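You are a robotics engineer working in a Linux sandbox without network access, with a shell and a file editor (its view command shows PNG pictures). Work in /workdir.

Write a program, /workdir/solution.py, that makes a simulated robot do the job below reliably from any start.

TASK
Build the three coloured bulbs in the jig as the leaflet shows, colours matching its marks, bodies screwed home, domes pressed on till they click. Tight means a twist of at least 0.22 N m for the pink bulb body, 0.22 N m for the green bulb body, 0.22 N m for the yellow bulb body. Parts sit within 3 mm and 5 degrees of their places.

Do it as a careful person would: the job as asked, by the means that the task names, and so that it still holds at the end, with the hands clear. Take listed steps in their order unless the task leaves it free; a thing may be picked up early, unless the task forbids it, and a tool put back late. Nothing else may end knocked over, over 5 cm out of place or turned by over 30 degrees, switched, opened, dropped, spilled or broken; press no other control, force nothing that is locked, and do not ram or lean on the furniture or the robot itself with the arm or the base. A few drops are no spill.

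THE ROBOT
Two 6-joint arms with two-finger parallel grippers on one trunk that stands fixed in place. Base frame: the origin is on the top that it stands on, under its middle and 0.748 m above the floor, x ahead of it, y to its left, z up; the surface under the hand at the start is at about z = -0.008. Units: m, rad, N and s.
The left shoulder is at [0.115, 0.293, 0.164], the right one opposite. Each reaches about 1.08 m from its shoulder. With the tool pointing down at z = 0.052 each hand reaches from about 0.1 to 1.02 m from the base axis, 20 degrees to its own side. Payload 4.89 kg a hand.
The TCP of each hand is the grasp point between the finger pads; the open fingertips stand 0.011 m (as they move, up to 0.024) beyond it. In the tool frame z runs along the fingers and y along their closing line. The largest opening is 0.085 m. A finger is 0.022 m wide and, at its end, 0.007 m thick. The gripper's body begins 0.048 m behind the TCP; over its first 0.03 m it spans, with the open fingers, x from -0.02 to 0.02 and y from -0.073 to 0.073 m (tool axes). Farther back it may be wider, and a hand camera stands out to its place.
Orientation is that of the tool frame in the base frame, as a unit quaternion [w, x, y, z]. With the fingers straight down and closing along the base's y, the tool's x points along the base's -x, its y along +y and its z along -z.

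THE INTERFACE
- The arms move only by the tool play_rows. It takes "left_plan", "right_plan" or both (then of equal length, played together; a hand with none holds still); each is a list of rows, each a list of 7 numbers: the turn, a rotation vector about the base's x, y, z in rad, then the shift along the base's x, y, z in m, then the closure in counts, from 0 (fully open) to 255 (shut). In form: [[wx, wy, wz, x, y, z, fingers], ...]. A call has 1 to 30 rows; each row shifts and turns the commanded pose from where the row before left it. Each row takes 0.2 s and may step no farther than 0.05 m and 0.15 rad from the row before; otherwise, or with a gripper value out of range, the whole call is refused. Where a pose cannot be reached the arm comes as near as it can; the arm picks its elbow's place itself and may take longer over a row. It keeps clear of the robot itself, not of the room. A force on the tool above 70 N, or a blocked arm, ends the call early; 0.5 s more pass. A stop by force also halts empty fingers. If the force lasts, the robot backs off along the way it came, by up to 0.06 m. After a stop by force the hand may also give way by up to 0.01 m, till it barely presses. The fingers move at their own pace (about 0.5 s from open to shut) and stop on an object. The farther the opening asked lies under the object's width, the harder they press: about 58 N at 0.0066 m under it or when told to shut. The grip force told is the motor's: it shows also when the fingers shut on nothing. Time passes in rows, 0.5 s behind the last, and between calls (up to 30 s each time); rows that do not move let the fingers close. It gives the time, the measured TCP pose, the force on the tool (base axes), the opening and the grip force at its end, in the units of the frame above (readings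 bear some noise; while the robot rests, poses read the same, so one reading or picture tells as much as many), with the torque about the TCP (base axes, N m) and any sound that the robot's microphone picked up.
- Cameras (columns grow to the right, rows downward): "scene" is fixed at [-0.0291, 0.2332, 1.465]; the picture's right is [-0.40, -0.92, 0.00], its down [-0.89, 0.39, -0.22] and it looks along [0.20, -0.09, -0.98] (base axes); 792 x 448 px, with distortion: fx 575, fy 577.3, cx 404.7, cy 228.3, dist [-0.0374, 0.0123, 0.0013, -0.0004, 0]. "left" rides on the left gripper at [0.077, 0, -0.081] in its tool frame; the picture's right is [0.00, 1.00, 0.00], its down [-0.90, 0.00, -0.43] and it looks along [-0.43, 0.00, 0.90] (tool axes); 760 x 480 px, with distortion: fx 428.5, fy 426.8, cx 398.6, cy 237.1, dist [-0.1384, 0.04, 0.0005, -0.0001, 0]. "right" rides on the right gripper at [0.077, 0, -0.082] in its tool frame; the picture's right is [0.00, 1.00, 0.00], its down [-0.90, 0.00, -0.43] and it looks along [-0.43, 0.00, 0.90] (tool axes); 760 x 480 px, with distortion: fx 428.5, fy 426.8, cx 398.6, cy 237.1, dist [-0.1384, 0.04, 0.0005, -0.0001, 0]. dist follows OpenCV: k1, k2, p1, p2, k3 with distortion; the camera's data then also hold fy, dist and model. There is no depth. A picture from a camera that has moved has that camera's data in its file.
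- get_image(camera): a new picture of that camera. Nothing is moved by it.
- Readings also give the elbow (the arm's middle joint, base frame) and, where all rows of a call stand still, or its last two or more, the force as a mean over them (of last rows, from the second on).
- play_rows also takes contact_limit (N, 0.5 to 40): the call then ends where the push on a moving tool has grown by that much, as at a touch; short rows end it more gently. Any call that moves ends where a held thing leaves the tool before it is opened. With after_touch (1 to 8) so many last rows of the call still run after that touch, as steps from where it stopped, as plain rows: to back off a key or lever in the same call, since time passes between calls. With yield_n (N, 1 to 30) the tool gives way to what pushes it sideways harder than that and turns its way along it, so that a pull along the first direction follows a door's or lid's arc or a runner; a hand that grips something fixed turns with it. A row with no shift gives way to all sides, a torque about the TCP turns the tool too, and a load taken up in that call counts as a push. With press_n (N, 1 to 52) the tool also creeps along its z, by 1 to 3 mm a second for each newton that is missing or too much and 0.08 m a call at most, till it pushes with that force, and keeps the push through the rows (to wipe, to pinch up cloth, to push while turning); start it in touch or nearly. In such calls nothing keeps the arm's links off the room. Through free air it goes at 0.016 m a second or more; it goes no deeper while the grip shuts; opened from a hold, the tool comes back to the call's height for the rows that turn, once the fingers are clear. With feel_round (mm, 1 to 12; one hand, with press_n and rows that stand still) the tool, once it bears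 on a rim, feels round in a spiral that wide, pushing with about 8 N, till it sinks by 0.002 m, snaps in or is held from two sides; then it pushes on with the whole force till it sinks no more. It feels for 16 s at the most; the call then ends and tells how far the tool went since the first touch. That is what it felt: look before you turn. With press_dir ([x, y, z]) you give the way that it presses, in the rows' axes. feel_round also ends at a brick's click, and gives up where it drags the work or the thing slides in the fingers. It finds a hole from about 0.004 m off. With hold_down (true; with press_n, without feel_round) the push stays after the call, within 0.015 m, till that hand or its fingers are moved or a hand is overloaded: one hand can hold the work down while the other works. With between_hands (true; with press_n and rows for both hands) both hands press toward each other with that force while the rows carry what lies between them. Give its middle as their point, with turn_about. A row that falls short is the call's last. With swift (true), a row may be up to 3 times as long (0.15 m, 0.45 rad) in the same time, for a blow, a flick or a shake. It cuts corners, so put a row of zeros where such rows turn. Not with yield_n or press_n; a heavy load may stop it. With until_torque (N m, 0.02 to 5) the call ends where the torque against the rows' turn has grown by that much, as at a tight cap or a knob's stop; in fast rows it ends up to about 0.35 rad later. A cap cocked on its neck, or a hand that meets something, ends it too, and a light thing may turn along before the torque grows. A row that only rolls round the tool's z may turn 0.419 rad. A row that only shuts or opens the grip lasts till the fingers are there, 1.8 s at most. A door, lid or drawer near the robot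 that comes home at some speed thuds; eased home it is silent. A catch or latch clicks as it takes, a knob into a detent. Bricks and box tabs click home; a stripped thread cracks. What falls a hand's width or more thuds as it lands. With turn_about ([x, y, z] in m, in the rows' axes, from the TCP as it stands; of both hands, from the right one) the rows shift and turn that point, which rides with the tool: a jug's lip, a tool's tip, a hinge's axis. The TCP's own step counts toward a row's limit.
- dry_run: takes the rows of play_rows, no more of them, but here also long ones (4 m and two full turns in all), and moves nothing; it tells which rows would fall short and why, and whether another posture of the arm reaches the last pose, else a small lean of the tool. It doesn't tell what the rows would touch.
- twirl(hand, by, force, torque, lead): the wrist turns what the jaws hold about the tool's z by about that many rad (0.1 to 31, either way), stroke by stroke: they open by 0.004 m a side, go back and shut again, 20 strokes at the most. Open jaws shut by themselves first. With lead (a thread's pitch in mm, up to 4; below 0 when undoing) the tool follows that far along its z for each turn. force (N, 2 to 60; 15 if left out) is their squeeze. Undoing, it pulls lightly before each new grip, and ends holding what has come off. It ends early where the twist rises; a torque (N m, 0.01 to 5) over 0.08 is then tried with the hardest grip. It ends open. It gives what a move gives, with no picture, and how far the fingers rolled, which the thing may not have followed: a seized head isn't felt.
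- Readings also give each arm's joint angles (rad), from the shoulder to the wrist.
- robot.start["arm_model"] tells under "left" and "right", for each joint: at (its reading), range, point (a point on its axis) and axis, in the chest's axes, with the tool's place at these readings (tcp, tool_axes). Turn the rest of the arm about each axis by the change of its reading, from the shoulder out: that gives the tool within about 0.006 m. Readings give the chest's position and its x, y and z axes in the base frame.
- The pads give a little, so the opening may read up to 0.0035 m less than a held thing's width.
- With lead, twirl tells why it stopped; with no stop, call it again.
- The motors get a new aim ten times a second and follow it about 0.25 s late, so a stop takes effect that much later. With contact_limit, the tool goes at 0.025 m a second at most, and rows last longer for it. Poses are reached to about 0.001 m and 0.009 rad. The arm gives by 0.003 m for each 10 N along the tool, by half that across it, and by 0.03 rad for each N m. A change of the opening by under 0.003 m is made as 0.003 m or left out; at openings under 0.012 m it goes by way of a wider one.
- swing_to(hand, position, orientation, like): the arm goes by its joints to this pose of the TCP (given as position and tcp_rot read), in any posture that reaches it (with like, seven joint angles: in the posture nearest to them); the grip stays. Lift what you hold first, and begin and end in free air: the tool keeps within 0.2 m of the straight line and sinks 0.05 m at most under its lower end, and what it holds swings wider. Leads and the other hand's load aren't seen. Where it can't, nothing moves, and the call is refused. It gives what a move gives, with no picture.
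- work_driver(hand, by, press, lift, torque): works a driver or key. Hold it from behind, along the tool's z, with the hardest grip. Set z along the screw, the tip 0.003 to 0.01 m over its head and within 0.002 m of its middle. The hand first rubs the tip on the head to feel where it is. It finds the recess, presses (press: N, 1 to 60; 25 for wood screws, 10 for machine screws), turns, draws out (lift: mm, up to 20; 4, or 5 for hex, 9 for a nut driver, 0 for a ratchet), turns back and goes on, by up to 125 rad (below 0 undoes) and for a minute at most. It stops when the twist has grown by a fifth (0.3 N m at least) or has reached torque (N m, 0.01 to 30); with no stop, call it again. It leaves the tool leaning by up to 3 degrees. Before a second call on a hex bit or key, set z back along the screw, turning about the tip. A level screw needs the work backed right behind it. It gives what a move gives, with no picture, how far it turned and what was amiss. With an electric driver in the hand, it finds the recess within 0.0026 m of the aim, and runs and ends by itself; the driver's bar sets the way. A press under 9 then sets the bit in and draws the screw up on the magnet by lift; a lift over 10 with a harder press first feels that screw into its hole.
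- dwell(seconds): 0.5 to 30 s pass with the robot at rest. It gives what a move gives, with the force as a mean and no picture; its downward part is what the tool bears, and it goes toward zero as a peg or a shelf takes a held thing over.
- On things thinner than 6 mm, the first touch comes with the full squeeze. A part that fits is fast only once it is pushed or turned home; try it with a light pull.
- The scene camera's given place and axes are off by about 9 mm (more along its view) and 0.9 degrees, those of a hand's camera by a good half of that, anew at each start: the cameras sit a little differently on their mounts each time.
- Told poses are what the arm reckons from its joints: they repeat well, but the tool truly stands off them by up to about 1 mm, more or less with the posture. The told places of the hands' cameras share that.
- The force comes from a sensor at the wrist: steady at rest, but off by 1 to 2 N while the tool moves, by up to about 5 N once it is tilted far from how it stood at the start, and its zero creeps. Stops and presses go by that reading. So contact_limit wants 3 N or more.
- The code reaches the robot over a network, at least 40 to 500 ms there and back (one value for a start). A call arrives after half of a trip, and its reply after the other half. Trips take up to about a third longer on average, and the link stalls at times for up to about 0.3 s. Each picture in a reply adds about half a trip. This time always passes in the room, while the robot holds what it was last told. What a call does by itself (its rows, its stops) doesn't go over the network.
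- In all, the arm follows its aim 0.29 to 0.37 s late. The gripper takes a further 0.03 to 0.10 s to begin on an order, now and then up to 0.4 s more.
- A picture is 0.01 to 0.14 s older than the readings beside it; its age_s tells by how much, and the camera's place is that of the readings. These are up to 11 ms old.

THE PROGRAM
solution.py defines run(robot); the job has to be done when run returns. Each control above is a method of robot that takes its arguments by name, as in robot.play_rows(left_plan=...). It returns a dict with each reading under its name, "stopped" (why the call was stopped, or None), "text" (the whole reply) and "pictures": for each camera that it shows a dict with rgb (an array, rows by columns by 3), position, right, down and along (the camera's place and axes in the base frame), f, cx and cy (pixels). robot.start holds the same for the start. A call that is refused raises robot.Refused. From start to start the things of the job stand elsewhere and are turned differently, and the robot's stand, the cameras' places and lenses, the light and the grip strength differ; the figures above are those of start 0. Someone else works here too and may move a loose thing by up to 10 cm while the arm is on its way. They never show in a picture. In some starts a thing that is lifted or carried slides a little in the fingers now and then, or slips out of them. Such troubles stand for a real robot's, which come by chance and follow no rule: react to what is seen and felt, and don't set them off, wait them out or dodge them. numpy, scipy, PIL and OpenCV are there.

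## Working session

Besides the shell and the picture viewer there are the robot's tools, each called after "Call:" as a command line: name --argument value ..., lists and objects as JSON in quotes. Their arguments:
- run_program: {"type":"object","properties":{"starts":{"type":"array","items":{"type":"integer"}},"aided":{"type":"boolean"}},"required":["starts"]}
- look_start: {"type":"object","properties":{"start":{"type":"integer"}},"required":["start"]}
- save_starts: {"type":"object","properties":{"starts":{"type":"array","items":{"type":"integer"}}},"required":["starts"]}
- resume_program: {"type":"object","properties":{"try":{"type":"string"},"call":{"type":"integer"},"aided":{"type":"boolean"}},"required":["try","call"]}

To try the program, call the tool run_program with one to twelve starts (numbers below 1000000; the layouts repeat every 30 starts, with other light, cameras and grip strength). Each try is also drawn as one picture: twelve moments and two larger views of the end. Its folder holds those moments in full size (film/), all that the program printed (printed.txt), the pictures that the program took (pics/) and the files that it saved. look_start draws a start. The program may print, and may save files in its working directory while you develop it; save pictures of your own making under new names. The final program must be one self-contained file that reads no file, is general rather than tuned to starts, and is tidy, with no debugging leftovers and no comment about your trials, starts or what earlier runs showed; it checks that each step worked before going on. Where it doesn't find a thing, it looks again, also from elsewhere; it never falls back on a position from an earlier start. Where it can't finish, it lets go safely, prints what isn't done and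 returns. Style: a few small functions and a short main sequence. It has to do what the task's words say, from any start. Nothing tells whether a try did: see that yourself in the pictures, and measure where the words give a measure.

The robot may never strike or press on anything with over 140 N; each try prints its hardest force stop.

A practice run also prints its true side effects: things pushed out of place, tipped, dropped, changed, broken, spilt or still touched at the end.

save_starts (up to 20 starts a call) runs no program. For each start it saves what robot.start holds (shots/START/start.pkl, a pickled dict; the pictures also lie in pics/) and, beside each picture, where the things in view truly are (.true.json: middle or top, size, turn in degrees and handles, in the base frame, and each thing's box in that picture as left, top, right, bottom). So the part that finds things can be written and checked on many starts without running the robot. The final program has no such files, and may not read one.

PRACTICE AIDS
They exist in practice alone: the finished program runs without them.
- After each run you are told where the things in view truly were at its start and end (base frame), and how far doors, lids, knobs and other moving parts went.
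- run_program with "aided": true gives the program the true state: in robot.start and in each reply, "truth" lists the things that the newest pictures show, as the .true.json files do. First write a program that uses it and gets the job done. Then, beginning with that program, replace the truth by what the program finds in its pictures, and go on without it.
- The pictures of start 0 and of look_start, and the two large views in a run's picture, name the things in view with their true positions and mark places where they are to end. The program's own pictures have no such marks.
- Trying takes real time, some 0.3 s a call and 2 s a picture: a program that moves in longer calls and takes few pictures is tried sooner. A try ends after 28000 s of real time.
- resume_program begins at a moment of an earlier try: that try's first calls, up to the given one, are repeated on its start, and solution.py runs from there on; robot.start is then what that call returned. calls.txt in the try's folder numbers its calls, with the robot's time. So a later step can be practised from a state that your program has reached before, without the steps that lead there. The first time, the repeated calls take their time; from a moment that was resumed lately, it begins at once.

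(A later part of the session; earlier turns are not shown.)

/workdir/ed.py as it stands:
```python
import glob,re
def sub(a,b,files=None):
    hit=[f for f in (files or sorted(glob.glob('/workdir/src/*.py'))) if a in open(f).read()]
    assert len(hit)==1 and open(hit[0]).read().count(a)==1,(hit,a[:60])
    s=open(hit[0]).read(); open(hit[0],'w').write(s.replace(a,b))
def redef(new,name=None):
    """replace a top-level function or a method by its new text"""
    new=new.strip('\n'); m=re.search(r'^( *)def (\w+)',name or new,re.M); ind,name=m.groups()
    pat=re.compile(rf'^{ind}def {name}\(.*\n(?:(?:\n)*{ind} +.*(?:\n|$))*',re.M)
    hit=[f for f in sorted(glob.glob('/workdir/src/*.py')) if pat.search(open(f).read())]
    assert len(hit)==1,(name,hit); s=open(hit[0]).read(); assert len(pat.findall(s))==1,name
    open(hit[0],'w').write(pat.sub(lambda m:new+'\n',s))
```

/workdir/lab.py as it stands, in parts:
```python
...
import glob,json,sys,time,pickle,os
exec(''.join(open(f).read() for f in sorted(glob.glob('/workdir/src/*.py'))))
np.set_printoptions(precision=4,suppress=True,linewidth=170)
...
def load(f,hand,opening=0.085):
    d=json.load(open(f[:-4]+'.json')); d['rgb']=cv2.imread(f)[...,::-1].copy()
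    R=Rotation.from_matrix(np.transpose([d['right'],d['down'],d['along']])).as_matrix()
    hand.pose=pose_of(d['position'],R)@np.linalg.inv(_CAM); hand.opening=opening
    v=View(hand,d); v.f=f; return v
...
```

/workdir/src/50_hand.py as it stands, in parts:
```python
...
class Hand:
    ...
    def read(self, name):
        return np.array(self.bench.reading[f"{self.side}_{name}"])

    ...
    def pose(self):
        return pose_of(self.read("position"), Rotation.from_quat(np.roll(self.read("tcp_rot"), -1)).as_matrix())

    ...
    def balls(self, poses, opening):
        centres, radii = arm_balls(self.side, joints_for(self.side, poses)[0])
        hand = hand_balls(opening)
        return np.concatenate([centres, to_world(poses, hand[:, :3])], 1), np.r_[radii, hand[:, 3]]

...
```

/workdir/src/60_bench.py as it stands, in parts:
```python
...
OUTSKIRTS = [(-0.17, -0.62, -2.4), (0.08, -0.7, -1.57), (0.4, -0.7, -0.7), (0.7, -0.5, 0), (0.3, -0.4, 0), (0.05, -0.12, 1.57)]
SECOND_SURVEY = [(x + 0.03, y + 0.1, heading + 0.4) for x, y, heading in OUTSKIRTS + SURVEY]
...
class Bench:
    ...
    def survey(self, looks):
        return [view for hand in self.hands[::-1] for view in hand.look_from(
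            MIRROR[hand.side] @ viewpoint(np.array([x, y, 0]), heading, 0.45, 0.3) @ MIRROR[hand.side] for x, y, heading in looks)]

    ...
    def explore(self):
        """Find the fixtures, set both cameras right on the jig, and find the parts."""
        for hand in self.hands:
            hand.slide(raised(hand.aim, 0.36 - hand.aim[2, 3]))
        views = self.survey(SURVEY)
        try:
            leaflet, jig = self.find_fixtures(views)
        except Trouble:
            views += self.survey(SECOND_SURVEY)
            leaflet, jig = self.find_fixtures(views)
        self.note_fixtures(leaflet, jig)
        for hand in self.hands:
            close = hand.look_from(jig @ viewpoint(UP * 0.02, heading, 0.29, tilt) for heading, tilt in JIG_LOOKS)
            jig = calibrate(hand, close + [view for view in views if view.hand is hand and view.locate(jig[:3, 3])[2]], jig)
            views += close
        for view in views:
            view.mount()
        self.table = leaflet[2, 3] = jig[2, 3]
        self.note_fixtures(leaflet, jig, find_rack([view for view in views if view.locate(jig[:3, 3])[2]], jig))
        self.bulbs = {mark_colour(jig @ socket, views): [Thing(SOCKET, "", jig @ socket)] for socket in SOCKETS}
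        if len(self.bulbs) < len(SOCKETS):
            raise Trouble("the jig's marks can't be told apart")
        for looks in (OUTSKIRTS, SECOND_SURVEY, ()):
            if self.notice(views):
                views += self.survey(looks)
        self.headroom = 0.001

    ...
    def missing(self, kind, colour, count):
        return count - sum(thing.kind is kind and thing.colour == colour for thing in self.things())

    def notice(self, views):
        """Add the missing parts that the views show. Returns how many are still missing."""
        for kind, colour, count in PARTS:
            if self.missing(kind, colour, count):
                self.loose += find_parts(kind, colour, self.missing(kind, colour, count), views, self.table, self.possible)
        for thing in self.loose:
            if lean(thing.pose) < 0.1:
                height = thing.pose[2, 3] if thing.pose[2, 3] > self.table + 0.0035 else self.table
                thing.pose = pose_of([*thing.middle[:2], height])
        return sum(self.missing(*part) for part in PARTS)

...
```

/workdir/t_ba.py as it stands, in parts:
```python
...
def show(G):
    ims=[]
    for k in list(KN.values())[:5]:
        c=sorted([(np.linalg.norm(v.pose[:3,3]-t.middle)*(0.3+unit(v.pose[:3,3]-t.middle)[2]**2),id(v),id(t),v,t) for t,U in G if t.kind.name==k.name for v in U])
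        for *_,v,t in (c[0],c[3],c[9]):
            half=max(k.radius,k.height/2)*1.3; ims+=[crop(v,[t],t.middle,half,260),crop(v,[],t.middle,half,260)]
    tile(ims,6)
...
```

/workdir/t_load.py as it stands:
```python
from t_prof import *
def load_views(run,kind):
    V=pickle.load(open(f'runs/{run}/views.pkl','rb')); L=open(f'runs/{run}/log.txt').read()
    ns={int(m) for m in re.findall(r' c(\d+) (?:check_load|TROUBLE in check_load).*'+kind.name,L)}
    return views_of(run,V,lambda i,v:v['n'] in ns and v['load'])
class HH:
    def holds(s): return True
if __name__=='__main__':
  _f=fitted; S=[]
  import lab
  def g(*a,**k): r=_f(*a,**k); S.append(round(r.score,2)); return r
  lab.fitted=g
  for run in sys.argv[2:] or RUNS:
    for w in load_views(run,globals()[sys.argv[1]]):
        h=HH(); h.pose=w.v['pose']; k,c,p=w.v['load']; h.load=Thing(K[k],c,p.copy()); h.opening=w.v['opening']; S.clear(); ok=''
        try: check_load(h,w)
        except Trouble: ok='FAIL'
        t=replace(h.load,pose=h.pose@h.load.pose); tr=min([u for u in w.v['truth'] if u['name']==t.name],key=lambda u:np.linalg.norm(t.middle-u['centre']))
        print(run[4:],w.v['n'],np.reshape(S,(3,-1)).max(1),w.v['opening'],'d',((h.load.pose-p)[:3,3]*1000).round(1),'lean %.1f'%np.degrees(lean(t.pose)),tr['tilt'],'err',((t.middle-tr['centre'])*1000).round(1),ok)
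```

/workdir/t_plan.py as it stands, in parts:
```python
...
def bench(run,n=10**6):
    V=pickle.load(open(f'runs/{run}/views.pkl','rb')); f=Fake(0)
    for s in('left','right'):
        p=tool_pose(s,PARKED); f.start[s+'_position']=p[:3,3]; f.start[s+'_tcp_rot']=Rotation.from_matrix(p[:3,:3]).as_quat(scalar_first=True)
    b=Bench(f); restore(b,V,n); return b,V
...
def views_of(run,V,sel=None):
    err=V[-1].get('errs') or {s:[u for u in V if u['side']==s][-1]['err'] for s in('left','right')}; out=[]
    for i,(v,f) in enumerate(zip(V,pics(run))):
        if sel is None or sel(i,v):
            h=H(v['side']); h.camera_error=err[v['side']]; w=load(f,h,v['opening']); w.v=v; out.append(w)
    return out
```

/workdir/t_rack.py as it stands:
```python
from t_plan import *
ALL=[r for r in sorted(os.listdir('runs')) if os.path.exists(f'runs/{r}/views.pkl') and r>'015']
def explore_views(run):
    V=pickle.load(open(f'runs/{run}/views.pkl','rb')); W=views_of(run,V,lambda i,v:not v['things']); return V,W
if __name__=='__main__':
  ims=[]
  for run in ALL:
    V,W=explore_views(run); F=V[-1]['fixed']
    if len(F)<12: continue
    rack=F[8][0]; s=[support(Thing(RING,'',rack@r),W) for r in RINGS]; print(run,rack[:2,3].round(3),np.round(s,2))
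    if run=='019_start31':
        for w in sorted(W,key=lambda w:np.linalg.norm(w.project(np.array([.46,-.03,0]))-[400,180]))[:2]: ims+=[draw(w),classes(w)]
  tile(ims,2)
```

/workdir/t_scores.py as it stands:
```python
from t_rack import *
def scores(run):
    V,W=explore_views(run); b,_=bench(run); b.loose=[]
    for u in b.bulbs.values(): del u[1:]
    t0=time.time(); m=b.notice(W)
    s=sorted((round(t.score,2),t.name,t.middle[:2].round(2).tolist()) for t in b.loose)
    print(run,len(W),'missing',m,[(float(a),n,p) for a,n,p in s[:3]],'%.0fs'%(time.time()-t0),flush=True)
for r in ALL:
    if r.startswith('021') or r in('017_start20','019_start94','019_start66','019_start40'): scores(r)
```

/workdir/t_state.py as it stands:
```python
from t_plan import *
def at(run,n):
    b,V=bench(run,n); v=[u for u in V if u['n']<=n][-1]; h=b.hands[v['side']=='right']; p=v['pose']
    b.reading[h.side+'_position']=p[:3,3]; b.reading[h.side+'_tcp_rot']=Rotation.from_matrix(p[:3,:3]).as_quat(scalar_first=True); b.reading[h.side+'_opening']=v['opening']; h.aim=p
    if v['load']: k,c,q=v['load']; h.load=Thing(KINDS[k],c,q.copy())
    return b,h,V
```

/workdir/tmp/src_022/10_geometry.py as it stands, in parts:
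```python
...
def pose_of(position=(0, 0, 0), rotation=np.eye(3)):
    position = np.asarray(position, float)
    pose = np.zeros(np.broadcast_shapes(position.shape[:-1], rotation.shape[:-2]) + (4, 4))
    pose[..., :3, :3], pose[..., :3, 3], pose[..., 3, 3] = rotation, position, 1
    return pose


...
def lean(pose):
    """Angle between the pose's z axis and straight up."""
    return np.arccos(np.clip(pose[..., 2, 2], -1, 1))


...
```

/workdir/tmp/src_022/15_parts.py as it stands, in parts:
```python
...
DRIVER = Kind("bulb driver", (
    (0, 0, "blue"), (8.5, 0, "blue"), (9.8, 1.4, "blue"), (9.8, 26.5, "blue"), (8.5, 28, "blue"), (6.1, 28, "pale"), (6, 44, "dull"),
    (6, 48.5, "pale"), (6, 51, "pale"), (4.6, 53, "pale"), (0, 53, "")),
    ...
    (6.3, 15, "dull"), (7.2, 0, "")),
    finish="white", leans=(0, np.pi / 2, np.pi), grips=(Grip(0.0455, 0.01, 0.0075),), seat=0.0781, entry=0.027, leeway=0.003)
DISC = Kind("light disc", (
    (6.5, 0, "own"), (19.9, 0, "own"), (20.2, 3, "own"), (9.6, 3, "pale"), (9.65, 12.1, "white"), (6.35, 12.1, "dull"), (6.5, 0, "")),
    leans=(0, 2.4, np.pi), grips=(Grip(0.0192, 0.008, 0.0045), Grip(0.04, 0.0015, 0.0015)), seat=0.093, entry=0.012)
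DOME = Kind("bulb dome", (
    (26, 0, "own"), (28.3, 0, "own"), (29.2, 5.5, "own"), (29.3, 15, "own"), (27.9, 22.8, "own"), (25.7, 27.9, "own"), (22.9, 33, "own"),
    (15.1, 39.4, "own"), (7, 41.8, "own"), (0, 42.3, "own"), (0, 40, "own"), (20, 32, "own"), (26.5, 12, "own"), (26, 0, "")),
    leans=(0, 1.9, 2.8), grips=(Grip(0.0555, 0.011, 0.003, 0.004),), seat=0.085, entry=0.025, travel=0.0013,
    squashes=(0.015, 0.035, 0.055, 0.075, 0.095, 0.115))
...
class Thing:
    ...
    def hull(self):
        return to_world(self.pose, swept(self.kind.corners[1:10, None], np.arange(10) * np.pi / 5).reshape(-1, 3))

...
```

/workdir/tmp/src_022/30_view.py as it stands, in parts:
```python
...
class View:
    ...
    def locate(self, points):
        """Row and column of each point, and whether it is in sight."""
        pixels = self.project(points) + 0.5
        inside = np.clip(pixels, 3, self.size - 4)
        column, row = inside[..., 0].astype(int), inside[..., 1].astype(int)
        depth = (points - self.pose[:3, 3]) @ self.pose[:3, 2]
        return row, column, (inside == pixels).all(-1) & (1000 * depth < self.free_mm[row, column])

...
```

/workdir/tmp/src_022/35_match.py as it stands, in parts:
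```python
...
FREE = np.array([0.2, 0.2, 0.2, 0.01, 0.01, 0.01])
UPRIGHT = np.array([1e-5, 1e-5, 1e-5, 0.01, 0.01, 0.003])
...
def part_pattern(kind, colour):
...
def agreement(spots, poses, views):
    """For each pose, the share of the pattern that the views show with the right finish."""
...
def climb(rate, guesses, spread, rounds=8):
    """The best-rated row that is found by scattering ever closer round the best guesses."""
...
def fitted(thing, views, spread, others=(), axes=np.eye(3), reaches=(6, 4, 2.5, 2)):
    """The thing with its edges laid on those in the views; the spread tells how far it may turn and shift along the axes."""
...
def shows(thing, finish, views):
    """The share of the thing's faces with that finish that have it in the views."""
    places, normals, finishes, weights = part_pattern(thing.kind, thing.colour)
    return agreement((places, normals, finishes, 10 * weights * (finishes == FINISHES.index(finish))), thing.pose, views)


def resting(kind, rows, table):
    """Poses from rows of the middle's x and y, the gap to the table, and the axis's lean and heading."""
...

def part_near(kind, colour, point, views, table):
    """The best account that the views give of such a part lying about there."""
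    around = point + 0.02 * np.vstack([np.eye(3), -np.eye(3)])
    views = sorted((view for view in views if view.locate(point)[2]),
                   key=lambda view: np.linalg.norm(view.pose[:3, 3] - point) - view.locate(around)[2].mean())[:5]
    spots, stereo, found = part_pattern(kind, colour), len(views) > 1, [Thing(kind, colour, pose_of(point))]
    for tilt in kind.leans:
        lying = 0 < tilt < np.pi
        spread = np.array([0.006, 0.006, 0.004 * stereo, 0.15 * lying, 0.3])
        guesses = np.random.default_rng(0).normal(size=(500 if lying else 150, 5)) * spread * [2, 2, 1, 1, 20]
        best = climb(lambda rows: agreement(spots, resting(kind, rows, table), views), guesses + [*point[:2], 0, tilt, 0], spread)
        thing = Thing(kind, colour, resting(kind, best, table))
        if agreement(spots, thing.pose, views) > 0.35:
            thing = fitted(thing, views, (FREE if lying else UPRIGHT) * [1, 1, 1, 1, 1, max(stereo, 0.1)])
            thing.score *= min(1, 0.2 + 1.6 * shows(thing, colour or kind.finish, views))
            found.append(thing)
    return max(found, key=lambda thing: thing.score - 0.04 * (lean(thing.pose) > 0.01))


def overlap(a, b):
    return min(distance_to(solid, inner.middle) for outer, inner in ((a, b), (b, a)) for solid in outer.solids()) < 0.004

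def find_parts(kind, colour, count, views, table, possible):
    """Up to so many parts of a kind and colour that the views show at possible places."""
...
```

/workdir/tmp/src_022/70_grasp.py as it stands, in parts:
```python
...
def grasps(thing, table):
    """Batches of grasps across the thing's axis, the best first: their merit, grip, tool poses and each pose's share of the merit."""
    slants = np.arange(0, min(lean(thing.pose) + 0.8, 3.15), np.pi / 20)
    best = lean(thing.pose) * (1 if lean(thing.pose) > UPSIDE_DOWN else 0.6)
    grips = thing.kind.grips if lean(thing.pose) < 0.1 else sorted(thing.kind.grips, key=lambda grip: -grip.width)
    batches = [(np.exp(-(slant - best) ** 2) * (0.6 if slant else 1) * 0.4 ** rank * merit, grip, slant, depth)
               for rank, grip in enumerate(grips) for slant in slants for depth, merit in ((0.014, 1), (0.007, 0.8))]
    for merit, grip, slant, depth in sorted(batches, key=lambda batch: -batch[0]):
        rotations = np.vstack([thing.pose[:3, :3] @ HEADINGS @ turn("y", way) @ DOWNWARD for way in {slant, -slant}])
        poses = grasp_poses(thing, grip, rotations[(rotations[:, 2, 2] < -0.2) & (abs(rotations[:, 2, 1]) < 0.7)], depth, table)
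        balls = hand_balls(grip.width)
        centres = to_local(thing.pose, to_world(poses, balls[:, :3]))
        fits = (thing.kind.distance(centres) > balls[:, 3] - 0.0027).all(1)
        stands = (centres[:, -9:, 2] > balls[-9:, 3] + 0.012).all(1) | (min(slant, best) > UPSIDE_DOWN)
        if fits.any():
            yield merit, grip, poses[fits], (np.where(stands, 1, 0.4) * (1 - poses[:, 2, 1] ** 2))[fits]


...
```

View /workdir/tmp/s.png

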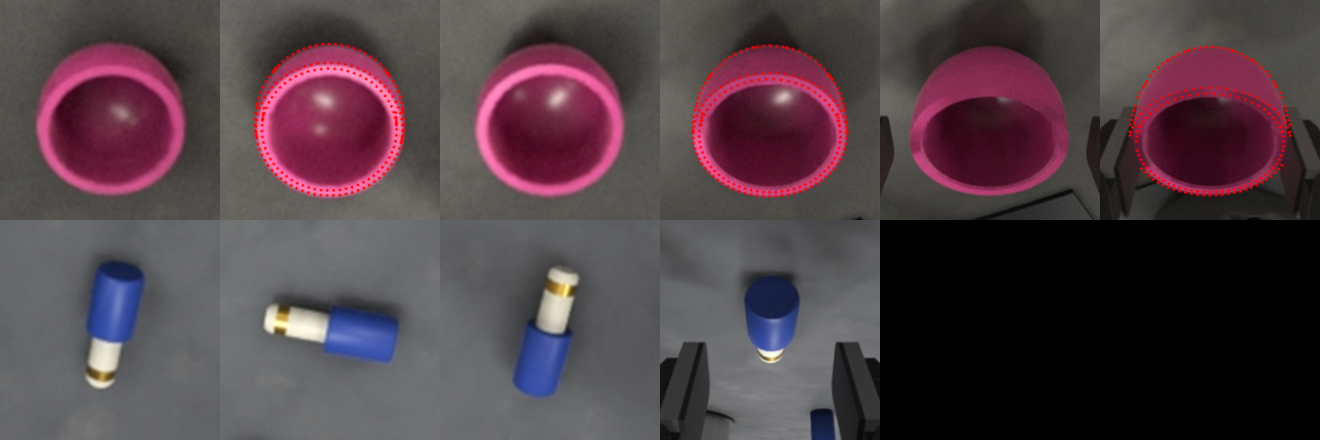

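```bash
cd /workdir && cat > lf.sh <<'EOF'
#!/bin/sh
# lf.sh run 'from pattern' lines
awk "/$2/{f=1} f" runs/$1/log.txt | sed -e 's/| true \[[^]]*\]//; s/fitted //; s/(the readings.*measured one//; s/; the commanded pose.*//; s/bulb //g; s/^ *[0-9.]* //; s/stopped in row//' | cut -c1-150 | grep -v -E 'feel False|notice_on' | head -${3:-30}
EOF
chmod +x lf.sh; ./lf.sh 023_start35 'DROP heat' 44 | grep -v -E 'seat_of|check_built'; echo; ./lf.sh 023_start39 'fell short' 6; grep -B4 'fell short' runs/023_start39/log.txt | cut -c1-170; echo; ./lf.sh 023_start52 '==== green light disc' 22
```

```text
c544 DROP heat sink 0.3 [0.47  0.39  0.099]
c558 find_parts  heat sink [0.486 0.394 0.001] 180 sc 0.78
c558 plan_grasp ==== heat sink [0.157 0.299 0.   ] right tilt 0 open 0.068
c564 confirm heat sink sc 0.12 d [-3.9, -2.1, -0.0] lean 0.0 
c564 TROUBLE in take_hold : the heat sink is not where it was [] [([0.158, 0.299, 0.057], 0.0669, 0.0)]
c579 find_parts  heat sink [0.107 0.315 0.001] 0 sc 0.67
c579 plan_grasp ==== heat sink [0.107 0.315 0.   ] right tilt 18 open 0.068
c585 confirm heat sink sc 0.85 d [-0.2, 0.6, -0.0] lean 0.0 
c588 confirm heat sink sc 0.87 d [-0.2, 0.3, -0.0] lean 0.0 
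c590 close_on 0.0445 51.7
c591 TROUBLE in feel : the right hand does not reach there [] [([0.107, 0.316, 0.027], 0.0445, 51.5)]
c592 check_load heat sink sc 0.81 0.81 0.82 lean 0.1 0.0445 51.5 
c594 check_load heat sink sc 0.76 0.76 0.76 lean 0.1 0.0445 51.7 
c597 feel True off [0.2, -0.5, 2.0] F [ 1.1 -0.8 -0.1]
c599 plan_grasp ==== heat sink [0.14 0.09 0.  ] left tilt 0 open 0.068
c606 confirm heat sink sc 0.86 d [0.8, -1.2, -0.0] lean 0.0 
c609 confirm heat sink sc 0.85 d [-0.0, -0.3, -0.0] lean 0.0 
c611 close_on 0.0454 57.5
c614 check_load heat sink sc 0.80 0.80 0.80 lean 0.0 0.0454 57.9 
c617 feel True off [0.5, -0.5, 5.1] F [0.3 1.4 2.1]
c620 plan_grasp ==== heat sink [0.291 0.428 0.   ] right tilt 0 open 0.068
c628 confirm heat sink sc 0.86 d [-0.5, 0.5, -0.0] lean 0.0 
c631 confirm heat sink sc 0.81 d [0.0, -0.2, -0.0] lean 0.0 
c633 close_on 0.0445 54.7
c637 check_load heat sink sc 0.77 0.77 0.78 lean 0.3 0.0445 55.4 
c640 feel True off [0.3, 0.1, 5.0] F [ 1.1 -1.1 -0.2]
c643 plan_grasp ==== heat sink [0.486 0.394 0.001] left tilt 0 open 0.068
c650 confirm heat sink sc 0.79 d [-0.0, 0.5, -0.3] lean 179.8 
c653 confirm heat sink sc 0.83 d [0.1, 0.1, -0.2] lean 179.2 
c655 close_on 0.0451 58.0
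c657 check_load heat sink sc 0.68 0.68 0.68 lean 179.2 0.0451 57.9  tilt 180 err [0.5, -0.2, 0.5]
c659 check_load heat sink sc 0.57 0.57 0.57 lean 90.1 0.0451 58.4  tilt 90 err [0.0, -0.8, 0.2]
c663 confirm heat sink sc 0.72 d [0.3, 0.9, -0.2] lean 90.7  tilt 90 err [0.3, 0.1, 0.0]
c666 confirm heat sink sc 0.79 d [0.1, -0.0, -0.1] lean 90.5  tilt 90 err [0.4, 0.1, -0.1]
c668 close_on 0.0448 57.2
c675 check_load heat sink sc 0.78 0.79 0.79 lean 0.1 0.0448 58.0  tilt 0 err [-0.2, -0.1, -1.0]
c678 feel True off [-0.5, 0.2, 1.8] F [ 0.6 -0.8 -0.6]
c680 plan_grasp ==== heat sink [0.17 0.   0.  ] left tilt 0 open 0.068
c687 confirm heat sink sc 0.87 d [-0.5, -0.5, -0.0] lean 0.0  tilt 0 err [-0.5, -0.5, 0.2]
c690 confirm heat sink sc 0.85 d [-0.1, 0.3, -0.0] lean 0.0  tilt 0 err [-0.6, -0.3, 0.2]

c1179 TROUBLE in insert : the left hand did not arrive: it fell short [] [([0.304, 0.023, 0.1], 0.0564, 15.9)]
c1180 check_load pink dome sc 0.68 0.77 0.78 lean 1.8 0.0564 15.9  tilt 178 err [0.4, -0.0, 17.0]
c1180 TROUBLE in free_spot : there is no place to set the pink dome down [] [([0.304, 0.023, 0.1], 0.0564, 15.9)]
c1181 check_load pink dome sc 0.76 0.78 0.78 lean 1.8 0.0564 15.9  tilt 177 err [0.2, 0.1, 17.9]
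c1181 TROUBLE in free_spot : there is no place to set the pink dome down [] [([0.304, 0.023, 0.1], 0.0564, 15.9)]
c1182 check_load pink dome sc 0.76 0.78 0.78 lean 1.8 0.0564 15.9  tilt 177 err [0.2, 0.1, 17.7]
 2408.1 c1173 fitted seat_of pink bulb body sc 0.79 d [0.5, 0.5, -0.0] lean 0.0 | true [0.305, 0.02, 0.045] tilt 0 err [-0.3, 0.6, -0.2]
 2414.5 c1175 feel True off [0.6, -1.3, 26.3] F [ 0.3 -0.7  2.4]
 2418.3 c1178 check_load pink bulb dome sc 0.23 0.77 0.78 lean 16.7 0.0531 6.7 | true [0.314, 0.01, 0.156] tilt 165 err [-4.2, 6.3, 22.2]
 2418.3 c1178 fitted seat_of pink bulb body sc 0.78 d [0.6, 0.3, 0.0] lean 0.0 | true [0.305, 0.02, 0.045] tilt 0 err [-0.3, 0.3, -0.2]
 2422.8 c1179 TROUBLE in insert : the left hand did not arrive: it fell short [] [([0.304, 0.023, 0.1], 0.0564, 15.9)]

c819 plan_grasp ==== green light disc [ 0.398 -0.26   0.003] right tilt 0 open 0.041
c822 confirm green light disc sc 0.67 d [0.3, -0.3, -0.0] lean 0.0  tilt 0 err [0.9, 0.2, -0.7]
c825 confirm green light disc sc 0.00 d [0.0, 0.0, 0.0] lean 0.0  tilt 0 err [0.9, 0.2, -0.7]
c825 TROUBLE in take_hold : the green light disc is not where it was [] [([0.398, -0.26, 0.026], 0.0415, 0.0)]
c836 find_parts green light disc [ 0.398 -0.259  0.003] 0 sc 0.89
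c836 plan_grasp ==== green light disc [ 0.398 -0.259  0.003] right tilt 0 open 0.031
c839 confirm green light disc sc 0.72 d [0.0, 0.1, -0.0] lean 0.0  tilt 0 err [0.9, 0.6, -0.7]
c842 confirm green light disc sc 0.00 d [0.0, 0.0, 0.0] lean 0.0  tilt 0 err [0.9, 0.6, -0.7]
c842 TROUBLE in take_hold : the green light disc is not where it was [] [([0.398, -0.26, 0.026], 0.0315, 0.1)]
c853 find_parts green light disc [ 0.398 -0.26   0.004] 0 sc 0.89
c853 plan_grasp ==== green light disc [ 0.398 -0.26   0.003] right tilt 0 open 0.026
c856 confirm green light disc sc 0.89 d [-0.5, -0.3, 0.0] lean 0.0  tilt 0 err [0.4, 0.1, -0.7]
c859 confirm green light disc sc 0.84 d [-0.2, -0.2, 0.0] lean 0.0  tilt 0 err [0.2, -0.0, -0.7]
c861 close_on 0.0187 49.4
c864 DROP green light disc 1.3 [ 0.53  -0.36   0.099]
c877 find_parts green light disc [ 0.535 -0.202  0.004] 0 sc 0.87
c877 plan_grasp ==== green light disc [ 0.535 -0.202  0.003] right tilt 0 open 0.041
c880 confirm green light disc sc 0.88 d [0.3, 0.4, 0.0] lean 0.0  tilt 0 err [0.7, 0.9, -0.7]
c883 confirm green light disc sc 0.89 d [-0.2, 0.0, 0.0] lean 0.0  tilt 0 err [0.5, 1.0, -0.7]
c885 close_on 0.0185 47.2
c888 check_load green light disc sc 0.66 0.66 0.67 lean 0.2 0.0185 47.1  tilt 0 err [1.5, 1.1, -0.6]
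c888 seat_of green body sc 0.80 d [0.3, 0.3, 0.0] lean 0.0  tilt 0 err [1.6, 0.5, -1.1]
```

```bash
cd /workdir && cat > tmp/x.py <<'EOF'
from ed import *
sub('(26, 0, "own"), (28.3, 0, "own")','(24.3, 0, "own"), (28.3, 0, "own")')
sub('(0, 40, "own"), (20, 32, "own"), (26.5, 12, "own"), (26, 0, "")','(0, 39, "own"), (19, 31, "own"), (25, 12, "own"), (24.3, 0, "")')
sub('leans=(0, 1.9, 2.8)','leans=(0, 1.9, np.pi)')
redef('''
def part_near(kind, colour, point, views, table):
    """The best account that the views give of such a part lying about there; upright and on the table is likeliest."""
    around = point + 0.02 * np.vstack([np.eye(3), -np.eye(3)])
    views = sorted((view for view in views if view.locate(point)[2]),
                   key=lambda view: np.linalg.norm(view.pose[:3, 3] - point) - view.locate(around)[2].mean())[:5]
    spots, stereo, found = part_pattern(kind, colour), len(views) > 1, [Thing(kind, colour, pose_of(point))]
    for tilt in kind.leans:
        lying = 0 < tilt < np.pi
        spread = np.array([0.006, 0.006, 0.004 * stereo, 0.15 * lying, 0.3])
        guesses = np.random.default_rng(0).normal(size=(170, 5)) * spread * [2, 2, 1, 1, 2]
        for heading in (0, 2.1, 4.2) if lying else (0,):
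            best = climb(lambda rows: agreement(spots, resting(kind, rows, table), views), guesses + [*point[:2], 0, tilt, heading], spread)
            thing = Thing(kind, colour, resting(kind, best, table))
            if agreement(spots, thing.pose, views) > 0.35:
                thing = fitted(thing, views, (FREE if tilt else UPRIGHT) * [1, 1, 1, 1, 1, max(stereo, 0.1)])
                thing.score *= min(1, 0.2 + 1.6 * shows(thing, colour or kind.finish, views))
                found.append(thing)
    return max(found, key=lambda thing: thing.score - 0.04 * (lean(thing.pose) > 0.01)
               - min(9 * abs(thing.hull()[:, 2].min() - table), 0.18))
''')
sub('((0.014, 1), (0.007, 0.8))','((0.014, 1), (0.007, 0.8), (0.003, 0.55))')
sub('stands = (centres[:, -9:, 2] > balls[-9:, 3] + 0.012).all(1)','stands = (centres[..., 2] > 1.25 * balls[:, 3] + 0.003).all(1)')
sub('np.where(stands, 1, 0.4)','np.where(stands, 1, 0.25)')
EOF
python - < tmp/x.py; cat > t_odd.py <<'EOF'
"""re-find every part that a search looked at, against the truth"""
from t_state import *
import re
for run in [r for r in sorted(os.listdir('runs')) if r.startswith(tuple(sys.argv[1:]))]:
    V=pickle.load(open(f'runs/{run}/views.pkl','rb')); L=open(f'runs/{run}/log.txt').read(); out=[]; t0=time.time()
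    for n,c,k,p in re.findall(r'c(\d+) find_parts (\w*) (.*?) \[(.*?)\]',L):
        n=int(n); p=np.array(p.split(),float); i=[j for j,v in enumerate(V) if v['n']<=n][-1]
        if len(V[i]['things'])<14: continue
        W=views_of(run,V,lambda j,v:i-3<j<=i); T=[t for w in W for t in w.v['truth'] if t['name']==f'{c} {k}'.strip()]
        if not T: continue
        tr=min(T[::-1],key=lambda t:round(np.linalg.norm(p-t['centre']),1))
        F=find_parts(KINDS[k],c,1,W,V[i]['table'],lambda t:np.linalg.norm(t.middle-p)<.06)
        if not F: out.append(f"{n} {k[-4:]} {tr['tilt']} NONE"); continue
        f=F[0]; e=np.linalg.norm(f.middle-tr['centre']); l=np.degrees(lean(f.pose))
        out.append(f"{n} {k[-4:]} {tr['tilt']} XX {l:.0f} {e*1000:.0f}mm {f.score:.2f}" if e>.003 or abs(l-tr['tilt'])>6 else f"{k[-4:]}{tr['tilt']} {f.score:.2f}")
    print(run,'|'.join(out),'%.0fs'%(time.time()-t0),flush=True)
EOF
python - 023 < t_odd.py
```

```text
023_start30 body74 0.77 0s
023_start33 body0 0.89|iver90 0.94|iver90 0.94|iver90 0.93|iver90 0.91|iver90 0.91|iver90 0.90|iver90 0.92|iver90 0.92|iver90 0.92|iver90 0.94|iver90 0.92|iver90 0.92|679 iver 90 XX 72 5mm 0.56|iver90 0.92|iver90 0.91|iver90 0.92|iver90 0.91|iver90 0.93|iver90 0.91|iver90 0.92|iver90 0.92|sink180 0.81|disc0 0.92|1011 dome 180 XX 108 11mm 0.87|dome180 0.83|dome180 0.78|dome180 0.80|dome180 0.85|dome180 0.84|dome180 0.85 14s
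023_start35 body74 0.78|iver90 0.89|426 iver 90 XX 58 14mm 0.66|iver90 0.92|iver90 0.92|iver90 0.93|disc0 0.92|811 dome 40 XX 86 5mm 0.56|829 dome 40 XX 0 6mm 0.66|847 dome 40 XX 0 6mm 0.64|dome0 0.92 5s
023_start39 body74 0.75|body74 0.74|iver90 0.95|iver90 0.93|iver90 0.94|iver90 0.92|iver90 0.93|iver90 0.93|iver90 0.92|iver90 0.93|iver90 0.92|iver90 0.93|iver90 0.92|iver90 0.93|iver90 0.92|iver90 0.93|iver90 0.92|iver90 0.93|iver90 0.93|iver90 0.93|iver90 0.92|iver90 0.93|iver90 0.93|sink180 0.82|disc0 0.92|dome180 0.85|dome180 0.87|dome180 0.78|dome180 0.77 13s
023_start52 body74 0.76|iver90 0.92|iver90 0.91|iver90 0.94|iver90 0.91|iver90 0.92|iver90 0.93|iver90 0.92|iver90 0.92|iver90 0.91|iver90 0.92|iver90 0.92|iver90 0.91|iver90 0.91|iver90 0.92|iver90 0.90|iver90 0.90|iver90 0.92|iver90 0.92|iver90 0.91|iver90 0.91|sink0 0.70|disc0 0.89|disc0 0.88|disc0 0.86|dome180 0.83|dome180 0.78|dome180 0.82|dome180 0.85|dome180 0.81|dome180 0.83|dome180 0.81 13s
023_start57 body74 0.75|iver90 0.90|iver90 0.92|iver90 0.91|iver90 0.93|iver90 0.92|iver90 0.95|iver90 0.94|iver90 0.94|iver90 0.94|iver90 0.94|iver90 0.95|iver90 0.94|iver90 0.95|iver90 0.94|iver90 0.94|iver90 0.94|765 iver 90 XX 93 25mm 0.51|iver90 0.95|iver90 0.94|834 iver 90 XX 91 25mm 0.51|iver90 0.94|iver90 0.94|iver90 0.94|iver90 0.94|iver90 0.94|iver90 0.94|iver90 0.94|iver90 0.94|iver90 0.94|1067 iver 90 XX 91 25mm 0.51 13s
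```

```bash
cd /workdir && cat t_slip.py | head -30; cat > tmp/x.py <<'EOF'
from ed import *
sub('leans=(0, 1.9, np.pi)','leans=(0, 0.55, 1.9, np.pi)')
sub('leans=(0, 2.4, np.pi)','leans=(0, 0.4, 2.4, np.pi)')
sub('leans=(0, np.pi / 2, np.pi)','leans=(0, 0.4, np.pi / 2, np.pi)')
sub('(6.1, 28, "pale")','(6.1, 28, "white")')
EOF
python - < tmp/x.py; python - 023 < t_odd.py | sed -E 's/iver90 0\.(9.|8[5-9])\|?//g';  python - < t_scores.py | cut -c1-150
```

```text
from t_load import *
import lab
rng=np.random.default_rng(0)
for kn in sys.argv[1:]:
  kind=globals()[kn]; E=[]; t0=time.time(); SC=[]
  for run in ['017_start11','017_start7','019_start94','019_start40','019_start66','017_start22']:
    for w in load_views(run,kind)[:3]:
        h=HH(); h.pose=w.v['pose']; k,c,p=w.v['load']; h.load=Thing(K[k],c,p.copy())
        ref=fit_load(h,w,p,GRIPPED,kind.squashes,(6,4,2.5,2)); SC.append(ref.score)
        for size in (0,.3,1):
            d=rng.uniform(-1,1,6)*[.03,.25,.03,.008,.001,.01]*size
            h.load=Thing(K[k],c,np.linalg.inv(moved(np.eye(4),d))@p)
            try: check_load(h,w); e=(h.load.pose-ref.pose)[:3,3]*1000
            except Trouble: e=np.full(3,99.)
            E.append([np.hypot(*e[:2]),abs(e[2])])
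  E=np.reshape(E,(-1,3,2)); print(kn,'%.1fs'%((time.time()-t0)/len(E)/3),'ref',np.percentile(SC,[0,50,100]).round(2))
  for i in range(3): print('  xy',np.sort(E[:,i,0])[[len(E)//2,-4,-3,-2,-1]].round(1),'z',np.sort(E[:,i,1])[[len(E)//2,-4,-3,-2,-1]].round(1))
023_start30 body74 0.77 0s
023_start33 body0 0.89|sink180 0.81|disc0 0.92|1011 dome 180 XX 108 11mm 0.87|dome180 0.83|dome180 0.78|dome180 0.80|dome180 0.85|dome180 0.84|dome180 0.85 15s
023_start35 body74 0.78|426 iver 90 XX 47 17mm 0.66|disc0 0.93|dome40 0.96|dome40 0.96|dome40 0.96|dome0 0.92 5s
023_start39 body74 0.75|body74 0.74|sink180 0.82|disc0 0.92|dome180 0.85|dome180 0.87|dome180 0.78|dome180 0.77 14s
023_start52 body74 0.76|sink0 0.71|disc0 0.89|disc0 0.88|disc0 0.86|dome180 0.83|dome180 0.78|dome180 0.82|dome180 0.85|dome180 0.81|dome180 0.83|dome180 0.81 15s
023_start57 body74 0.75| 15s
017_start20 28 missing 0 [(0.64, 'green bulb dome', [0.34, -0.44]), (0.64, 'heat sink', [0.31, 0.35]), (0.64, 'heat sink', [0.42, 0.26])] 44s
019_start40 27 missing 0 [(0.53, 'yellow bulb body', [0.54, 0.46]), (0.65, 'heat sink', [0.41, 0.47]), (0.67, 'yellow bulb dome', [0.16, 0.06])] 33s
019_start66 28 missing 0 [(0.69, 'heat sink', [0.26, 0.52]), (0.7, 'heat sink', [0.46, 0.48]), (0.71, 'heat sink', [0.15, 0.35])] 10s
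019_start94 29 missing 0 [(0.72, 'heat sink', [0.23, 0.29]), (0.73, 'yellow bulb body', [0.44, -0.11]), (0.76, 'heat sink', [0.4, 0.25])] 13s
021_start31 30 missing 0 [(0.66, 'heat sink', [0.26, 0.25]), (0.69, 'heat sink', [0.53, 0.12]), (0.71, 'yellow light disc', [0.17, -0.36])] 8s
021_start38 29 missing 0 [(0.62, 'heat sink', [0.18, 0.31]), (0.71, 'heat sink', [0.48, 0.07]), (0.73, 'heat sink', [0.08, 0.09])] 57s
021_start42 29 missing 0 [(0.62, 'heat sink', [0.29, 0.43]), (0.64, 'heat sink', [0.63, 0.21]), (0.69, 'heat sink', [0.41, 0.34])] 39s
021_start43 28 missing 0 [(0.69, 'heat sink', [0.13, 0.1]), (0.69, 'heat sink', [0.18, 0.32]), (0.71, 'heat sink', [0.08, 0.29])] 9s
021_start44 29 missing 0 [(0.68, 'heat sink', [0.6, 0.2]), (0.69, 'heat sink', [0.23, 0.4]), (0.75, 'heat sink', [0.15, -0.03])] 10s
021_start46 29 missing 0 [(0.65, 'heat sink', [0.5, 0.15]), (0.68, 'heat sink', [0.47, 0.07]), (0.72, 'bulb driver', [0.23, 0.0])] 9s
021_start48 29 missing 0 [(0.65, 'heat sink', [0.41, 0.2]), (0.66, 'heat sink', [0.43, 0.32]), (0.67, 'heat sink', [0.35, 0.3])] 42s
021_start83 28 missing 0 [(0.58, 'heat sink', [0.1, 0.02]), (0.64, 'heat sink', [0.35, 0.18]), (0.68, 'green bulb body', [0.37, -0.23])] 42s
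```

```bash
cd /workdir && cat > tmp/x.py <<'EOF'
from ed import *
sub('''        for looks in (OUTSKIRTS, SECOND_SURVEY, ()):
            if self.notice(views):
                views += self.survey(looks)
''','''        for looks in (OUTSKIRTS, SECOND_SURVEY):
            if self.notice(views, least=0.57):
                views += self.survey(looks)
        self.notice(views)
''')
sub('def notice(self, views):','def notice(self, views, least=0.0):')
sub('''                self.loose += find_parts(kind, colour, self.missing(kind, colour, count), views, self.table, self.possible)
''','''                found = find_parts(kind, colour, self.missing(kind, colour, count), views, self.table, self.possible)
                self.loose += [thing for thing in found if thing.score > least]
''')
sub('Add the missing parts that the views show. Returns','Add the missing parts that the views show at least so clearly. Returns')
EOF
python - < tmp/x.py; cat > t_scores.py <<'EOF'
from t_rack import *
def scores(run):
    V,W=explore_views(run); b,_=bench(run); b.loose=[]
    for u in b.bulbs.values(): del u[1:]
    t0=time.time(); m=b.notice(W); T=[t for w in W for t in w.v['truth']]; bad=[]
    for f in b.loose:
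        t=min([t for t in T if t['name']==f.name] or T,key=lambda t:np.linalg.norm(f.middle-t['centre'])); e=np.linalg.norm(f.middle-t['centre']); l=np.degrees(lean(f.pose))
        if e>.003 or abs(l-t['tilt'])>5: bad.append(f"{f.name} {f.score:.2f} {e*1000:.0f}mm {l:.0f}/{t['tilt']}")
    print(run,'missing',m,'min %.2f'%min(t.score for t in b.loose),bad,'%.0fs'%(time.time()-t0),flush=True)
for r in ALL:
    if r.startswith(tuple(sys.argv[1:])): scores(r)
EOF
(python - 021 019_start40 019_start66 019_start94 < t_scores.py > tmp/a.txt &  python - 022 017 < t_scores.py > tmp/b.txt; wait); cat tmp/a.txt tmp/b.txt
```

```text
019_start40 missing 0 min 0.53 [] 35s
019_start66 missing 0 min 0.69 [] 10s
019_start94 missing 0 min 0.72 ['heat sink 0.79 4mm 13/0'] 14s
021_start31 missing 0 min 0.66 [] 9s
021_start38 missing 0 min 0.62 [] 61s
021_start42 missing 0 min 0.62 [] 43s
021_start43 missing 0 min 0.69 [] 9s
021_start44 missing 0 min 0.68 [] 10s
021_start46 missing 0 min 0.65 [] 9s
021_start48 missing 0 min 0.65 [] 41s
021_start83 missing 0 min 0.58 [] 40s
017_start11 missing 0 min 0.64 [] 20s
017_start15 missing 0 min 0.64 [] 65s
017_start17 missing 0 min 0.68 [] 14s
017_start2 missing 0 min 0.65 [] 61s
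017_start20 missing 0 min 0.64 [] 45s
017_start22 missing 0 min 0.69 [] 8s
017_start4 missing 0 min 0.61 [] 44s
017_start7 missing 0 min 0.68 [] 9s
022_start21 missing 0 min 0.68 [] 10s
022_start24 missing 0 min 0.63 [] 45s
022_start25 missing 0 min 0.59 [] 41s
022_start27 missing 0 min 0.65 [] 37s
022_start49 missing 0 min 0.61 ['green bulb dome 0.71 3mm 9/0'] 58s
022_start56 missing 0 min 0.66 [] 10s
022_start58 missing 0 min 0.66 [] 11s
022_start59 missing 0 min 0.65 [] 16s
```

```bash
cd /workdir && (python - DRIVER DOME < t_slip.py > tmp/a.txt & python - 017_start4,017_start11,017_start15,017_start17,021_start83,016_start9,021_start31,019_start66,017_start20 0 0 < t_sim.py > tmp/b.txt; wait); cat tmp/a.txt; sed 's/bulb //g' tmp/b.txt
```

```text
DRIVER 0.9s ref [0.71 0.77 0.79]
  xy [0.  0.4 0.5 0.8 0.9] z [0.  1.4 1.5 2.  2.3]
  xy [0.3 0.4 0.5 0.8 1. ] z [0.8 1.2 1.3 1.8 2.9]
  xy [0.4 0.7 0.7 1.3 1.3] z [1.1 1.8 1.9 2.7 3.8]
DOME 2.6s ref [0.75 0.79 0.84]
  xy [0. 0. 0. 0. 0.] z [0. 0. 0. 0. 0.]
  xy [0.2 0.5 0.8 1.1 1.5] z [0.1 0.3 0.4 0.7 0.7]
  xy [0.3 0.6 0.6 1.1 1.5] z [0.  0.1 0.4 0.7 0.8]
017_start4 0 [down green body g0.0555 rel45 lean0][down pink light disc g0.0192 rel18 lean0][down green light disc g0.0192 rel9 lean0][down yellow light disc g0.0192 rel18 lean0]ok rows 1986 15s
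017_start11 0 [down pink body g0.0555 rel72 lean0]ok rows 1541 12s
017_start15 0 [down green body g0.0555 rel81 lean0]ok rows 1802 12s
017_start17 0 [down pink body g0.0555 rel45 lean0]ok rows 1583 9s
021_start83 0 Traceback (most recent call last):
  File "<stdin>", line 44, in <module>
  File "<stdin>", line 37, in sim
  File "<string>", line 1390, in choose
lab.Trouble: no bulb body is to be found for the pink bulb
```

```bash
cd /workdir && cat > tmp/x.py <<'EOF'
from ed import *
sub('''    return max(found, key=lambda thing: thing.score - 0.04 * (lean(thing.pose) > 0.01)
               - min(9 * abs(thing.hull()[:, 2].min() - table), 0.18))
''','''    return max(found, key=lambda thing: thing.score - oddness(thing, table))
''')
sub('''def part_near(kind, colour, point, views, table):
    """The best account that the views give of such a part lying about there; upright and on the table is likeliest."""''','''def oddness(thing, table):
    """How much speaks against the thing's pose: most parts stand upright on the table, and few lean on something."""
    return np.interp(lean(thing.pose), (0, 0.02, 0.6, 0.9), (0, 0.12, 0.12, 0.04)) + min(9 * abs(thing.hull()[:, 2].min() - table), 0.18)


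def part_near(kind, colour, point, views, table):
    """The best account that the views give of such a part lying about there."""''')
sub("sorted(glob.glob('/workdir/src/*.py'))","sorted(glob.glob(os.environ.get('SRC','/workdir/src')+'/*.py'))",['lab.py'])
EOF
python - < tmp/x.py; (SRC=tmp/src_021 python - DRIVER < t_slip.py > tmp/a.txt & SRC=tmp/src_022 python - DRIVER < t_slip.py > tmp/b.txt; wait); cat tmp/a.txt tmp/b.txt; grep -h "check_load bulb driver" runs/022*/log.txt | sed -e 's/| true \[[^]]*\]//' | cut -c28-
```

```text
DRIVER 0.8s ref [0.69 0.76 0.79]
  xy [0.  0.4 0.5 0.8 1. ] z [0.  1.2 1.6 2.2 2.4]
  xy [0.2 0.4 0.5 0.8 1. ] z [0.7 1.3 1.3 1.9 2.8]
  xy [0.4 0.6 1.1 1.3 1.5] z [1.1 1.8 2.7 2.8 4.1]
DRIVER 0.8s ref [0.71 0.77 0.79]
  xy [0.  0.4 0.4 0.8 0.9] z [0.  1.2 1.4 2.  2.3]
  xy [0.3 0.4 0.5 0.8 1. ] z [0.8 1.2 1.3 1.8 2.9]
  xy [0.4 0.7 1.  1.3 1.3] z [1.1 1.7 2.6 2.7 3.8]
b driver sc 0.78 0.78 0.79 lean 0.5 0.0122 95.1  tilt 0 err [0.4, 0.8, -0.8]
b driver sc 0.76 0.76 0.77 lean 0.2 0.0115 94.9  tilt 0 err [0.3, 0.8, -0.7]
b driver sc 0.78 0.80 0.80 lean 0.2 0.0122 94.7  tilt 0 err [0.1, 0.3, -0.1]
b driver sc 0.76 0.77 0.77 lean 0.1 0.012 79.7  tilt 0 err [1.3, -0.4, -0.2]
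b driver sc 0.76 0.77 0.78 lean 0.1 0.012 79.7  tilt 0 err [0.2, -1.0, -0.5]
b driver sc 0.74 0.77 0.78 lean 1.4 0.0116 79.6  tilt 0 err [1.8, -0.5, -1.9]
b driver sc 0.68 0.75 0.77 lean 0.9 0.012 30.9  tilt 0 err [-0.1, 0.1, -2.4]
b driver sc 0.76 0.76 0.76 lean 0.1 0.012 31.4  tilt 0 err [-0.6, 1.0, -0.4]
b driver sc 0.76 0.77 0.78 lean 0.1 0.012 30.7  tilt 0 err [-0.7, 1.2, -0.3]
b driver sc 0.70 0.77 0.77 lean 1.0 0.0119 45.7  tilt 0 err [0.9, 0.4, -2.7]
b driver sc 0.72 0.77 0.77 lean 0.7 0.0119 45.9  tilt 1 err [0.6, 0.4, -2.0]
b driver sc 0.74 0.76 0.78 lean 0.2 0.0119 46.1  tilt 0 err [0.6, 0.0, -1.0]
b driver sc 0.73 0.77 0.77 lean 0.6 0.0121 81.2  tilt 0 err [0.6, -0.9, -2.0]
b driver sc 0.73 0.78 0.78 lean 0.5 0.0121 81.0  tilt 0 err [0.8, -0.9, -1.5]
b driver sc 0.64 0.71 0.71 lean 0.7 0.0121 80.9  tilt 1 err [0.3, -0.8, -1.5]
b driver sc 0.69 0.69 0.70 lean 0.3 0.0121 80.9  tilt 0 err [1.0, -0.6, -1.7]
b driver sc 0.74 0.78 0.79 lean 0.4 0.0121 80.0  tilt 0 err [0.6, -0.5, -0.9]
b driver sc 0.75 0.80 0.80 lean 0.8 0.0121 74.6  tilt 0 err [1.0, -0.5, -1.9]
b driver sc 0.75 0.77 0.78 lean 0.0 0.0121 74.1  tilt 0 err [0.2, 0.2, -0.3]
b driver sc 0.77 0.79 0.79 lean 0.1 0.0121 74.7  tilt 0 err [-0.8, 0.6, -0.6]
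b driver sc 0.79 0.81 0.81 lean 0.1 0.0121 75.0  tilt 0 err [-0.0, 0.3, 0.4]
b driver sc 0.80 0.81 0.82 lean 0.4 0.0121 74.9  tilt 0 err [0.3, 0.1, -0.3]
b driver sc 0.79 0.78 0.79 lean 0.1 0.012 87.7  tilt 0 err [1.2, -0.1, -0.6]
b driver sc 0.76 0.76 0.76 lean 0.2 0.0117 87.4  tilt 0 err [0.6, -0.1, -0.6]
b driver sc 0.74 0.75 0.76 lean 0.3 0.012 87.5  tilt 0 err [1.8, -0.8, -0.3]
b driver sc 0.79 0.79 0.79 lean 0.3 0.0121 49.9  tilt 0 err [0.1, -0.8, -0.1]
b driver sc 0.74 0.80 0.80 lean 1.1 0.0121 49.8  tilt 1 err [0.7, 1.7, -2.4]
b driver sc 0.75 0.76 0.76 lean 0.4 0.0121 50.4  tilt 0 err [-0.3, -0.1, 0.1]
```

```bash
cd /workdir && (python - 022_start21,022_start24,022_start25,022_start27 0.6 1 2 < t_sim.py > tmp/a.txt 2>&1 & python - 022_start49,022_start56,022_start58,022_start59 0.6 1 2 < t_sim.py > tmp/b.txt 2>&1; wait); cat tmp/a.txt tmp/b.txt | sed -E 's/bulb |light |heat |pink |green |yellow |down //g; s/ g0.0[0-9]+//g; s/ lean0\]/]/g'
```

```text
<stdin>:18: RuntimeWarning: invalid value encountered in arccos
022_start21 1 [body rel0][body rel0][sink rel18]ok rows 2501 16s
022_start21 2 [body rel0][body rel9][sink rel27][sink relnan][disc rel0][dome rel27][dome rel0]ok rows 2793 22s
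022_start24 1 [body rel0][driver rel45][sink rel54 lean0.6]FAIL no hand can get at the disc disc [ 0.1326 -0.3162  0.0038] 2.4
022_start24 2 [body rel0][sink rel0][rrt 4s][disc rel0][disc rel0 lean0.6][disc rel18][dome relnan]ok rows 3001 28s
022_start25 1 [body rel0][body rel0][driver rel63 lean1.2][sink rel18][disc rel0]ok rows 2487 24s
022_start25 2 [body rel0][sink rel63 lean0.6][sink rel54 lean0.6][disc rel0][dome rel0][dome rel0]ok rows 3178 28s
022_start27 1 [driver rel63][sink rel81 lean0.8][sink rel18][disc relnan][dome rel0][dome rel9]ok rows 3004 28s
022_start27 2 [body rel0][sink rel0][disc rel0][dome rel0]ok rows 2927 26s
<stdin>:18: RuntimeWarning: invalid value encountered in arccos
022_start49 1 [body rel0][driver rel18][sink rel54 lean0.6][sink rel18][disc rel63 lean0.6][dome rel0]ok rows 2629 25s
022_start49 2 [body rel0][sink rel0][disc rel18 lean0.6][dome rel0]ok rows 2378 22s
022_start56 1 [driver rel54][driver rel90 lean1.2][sink rel54 lean0.6][sink rel54 lean0.6][disc rel0 lean0.6][dome rel0][dome rel18]ok rows 3100 37s
022_start56 2 [body rel0][driver rel18][sink rel0][sink rel63 lean0.6][disc rel0 lean0.6][disc rel9][dome rel0]ok rows 3229 31s
022_start58 1 [body rel0][body rel0][body rel0][sink rel0][dome rel0][dome rel0]ok rows 3621 27s
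022_start58 2 [body rel0][sink rel0][rrtTrying again: the right arm finds no clear way.
FAIL the right arm finds no clear way disc [ 0.4996 -0.2496  0.0048] 2.4
022_start59 1 [body rel0][driver rel90 lean1.2][driver rel36][disc relnan]ok rows 2169 19s
022_start59 2 [body rel0][body rel45][disc rel0 lean0.6][disc rel0][disc rel18 lean0.6]ok rows 2461 34s
```

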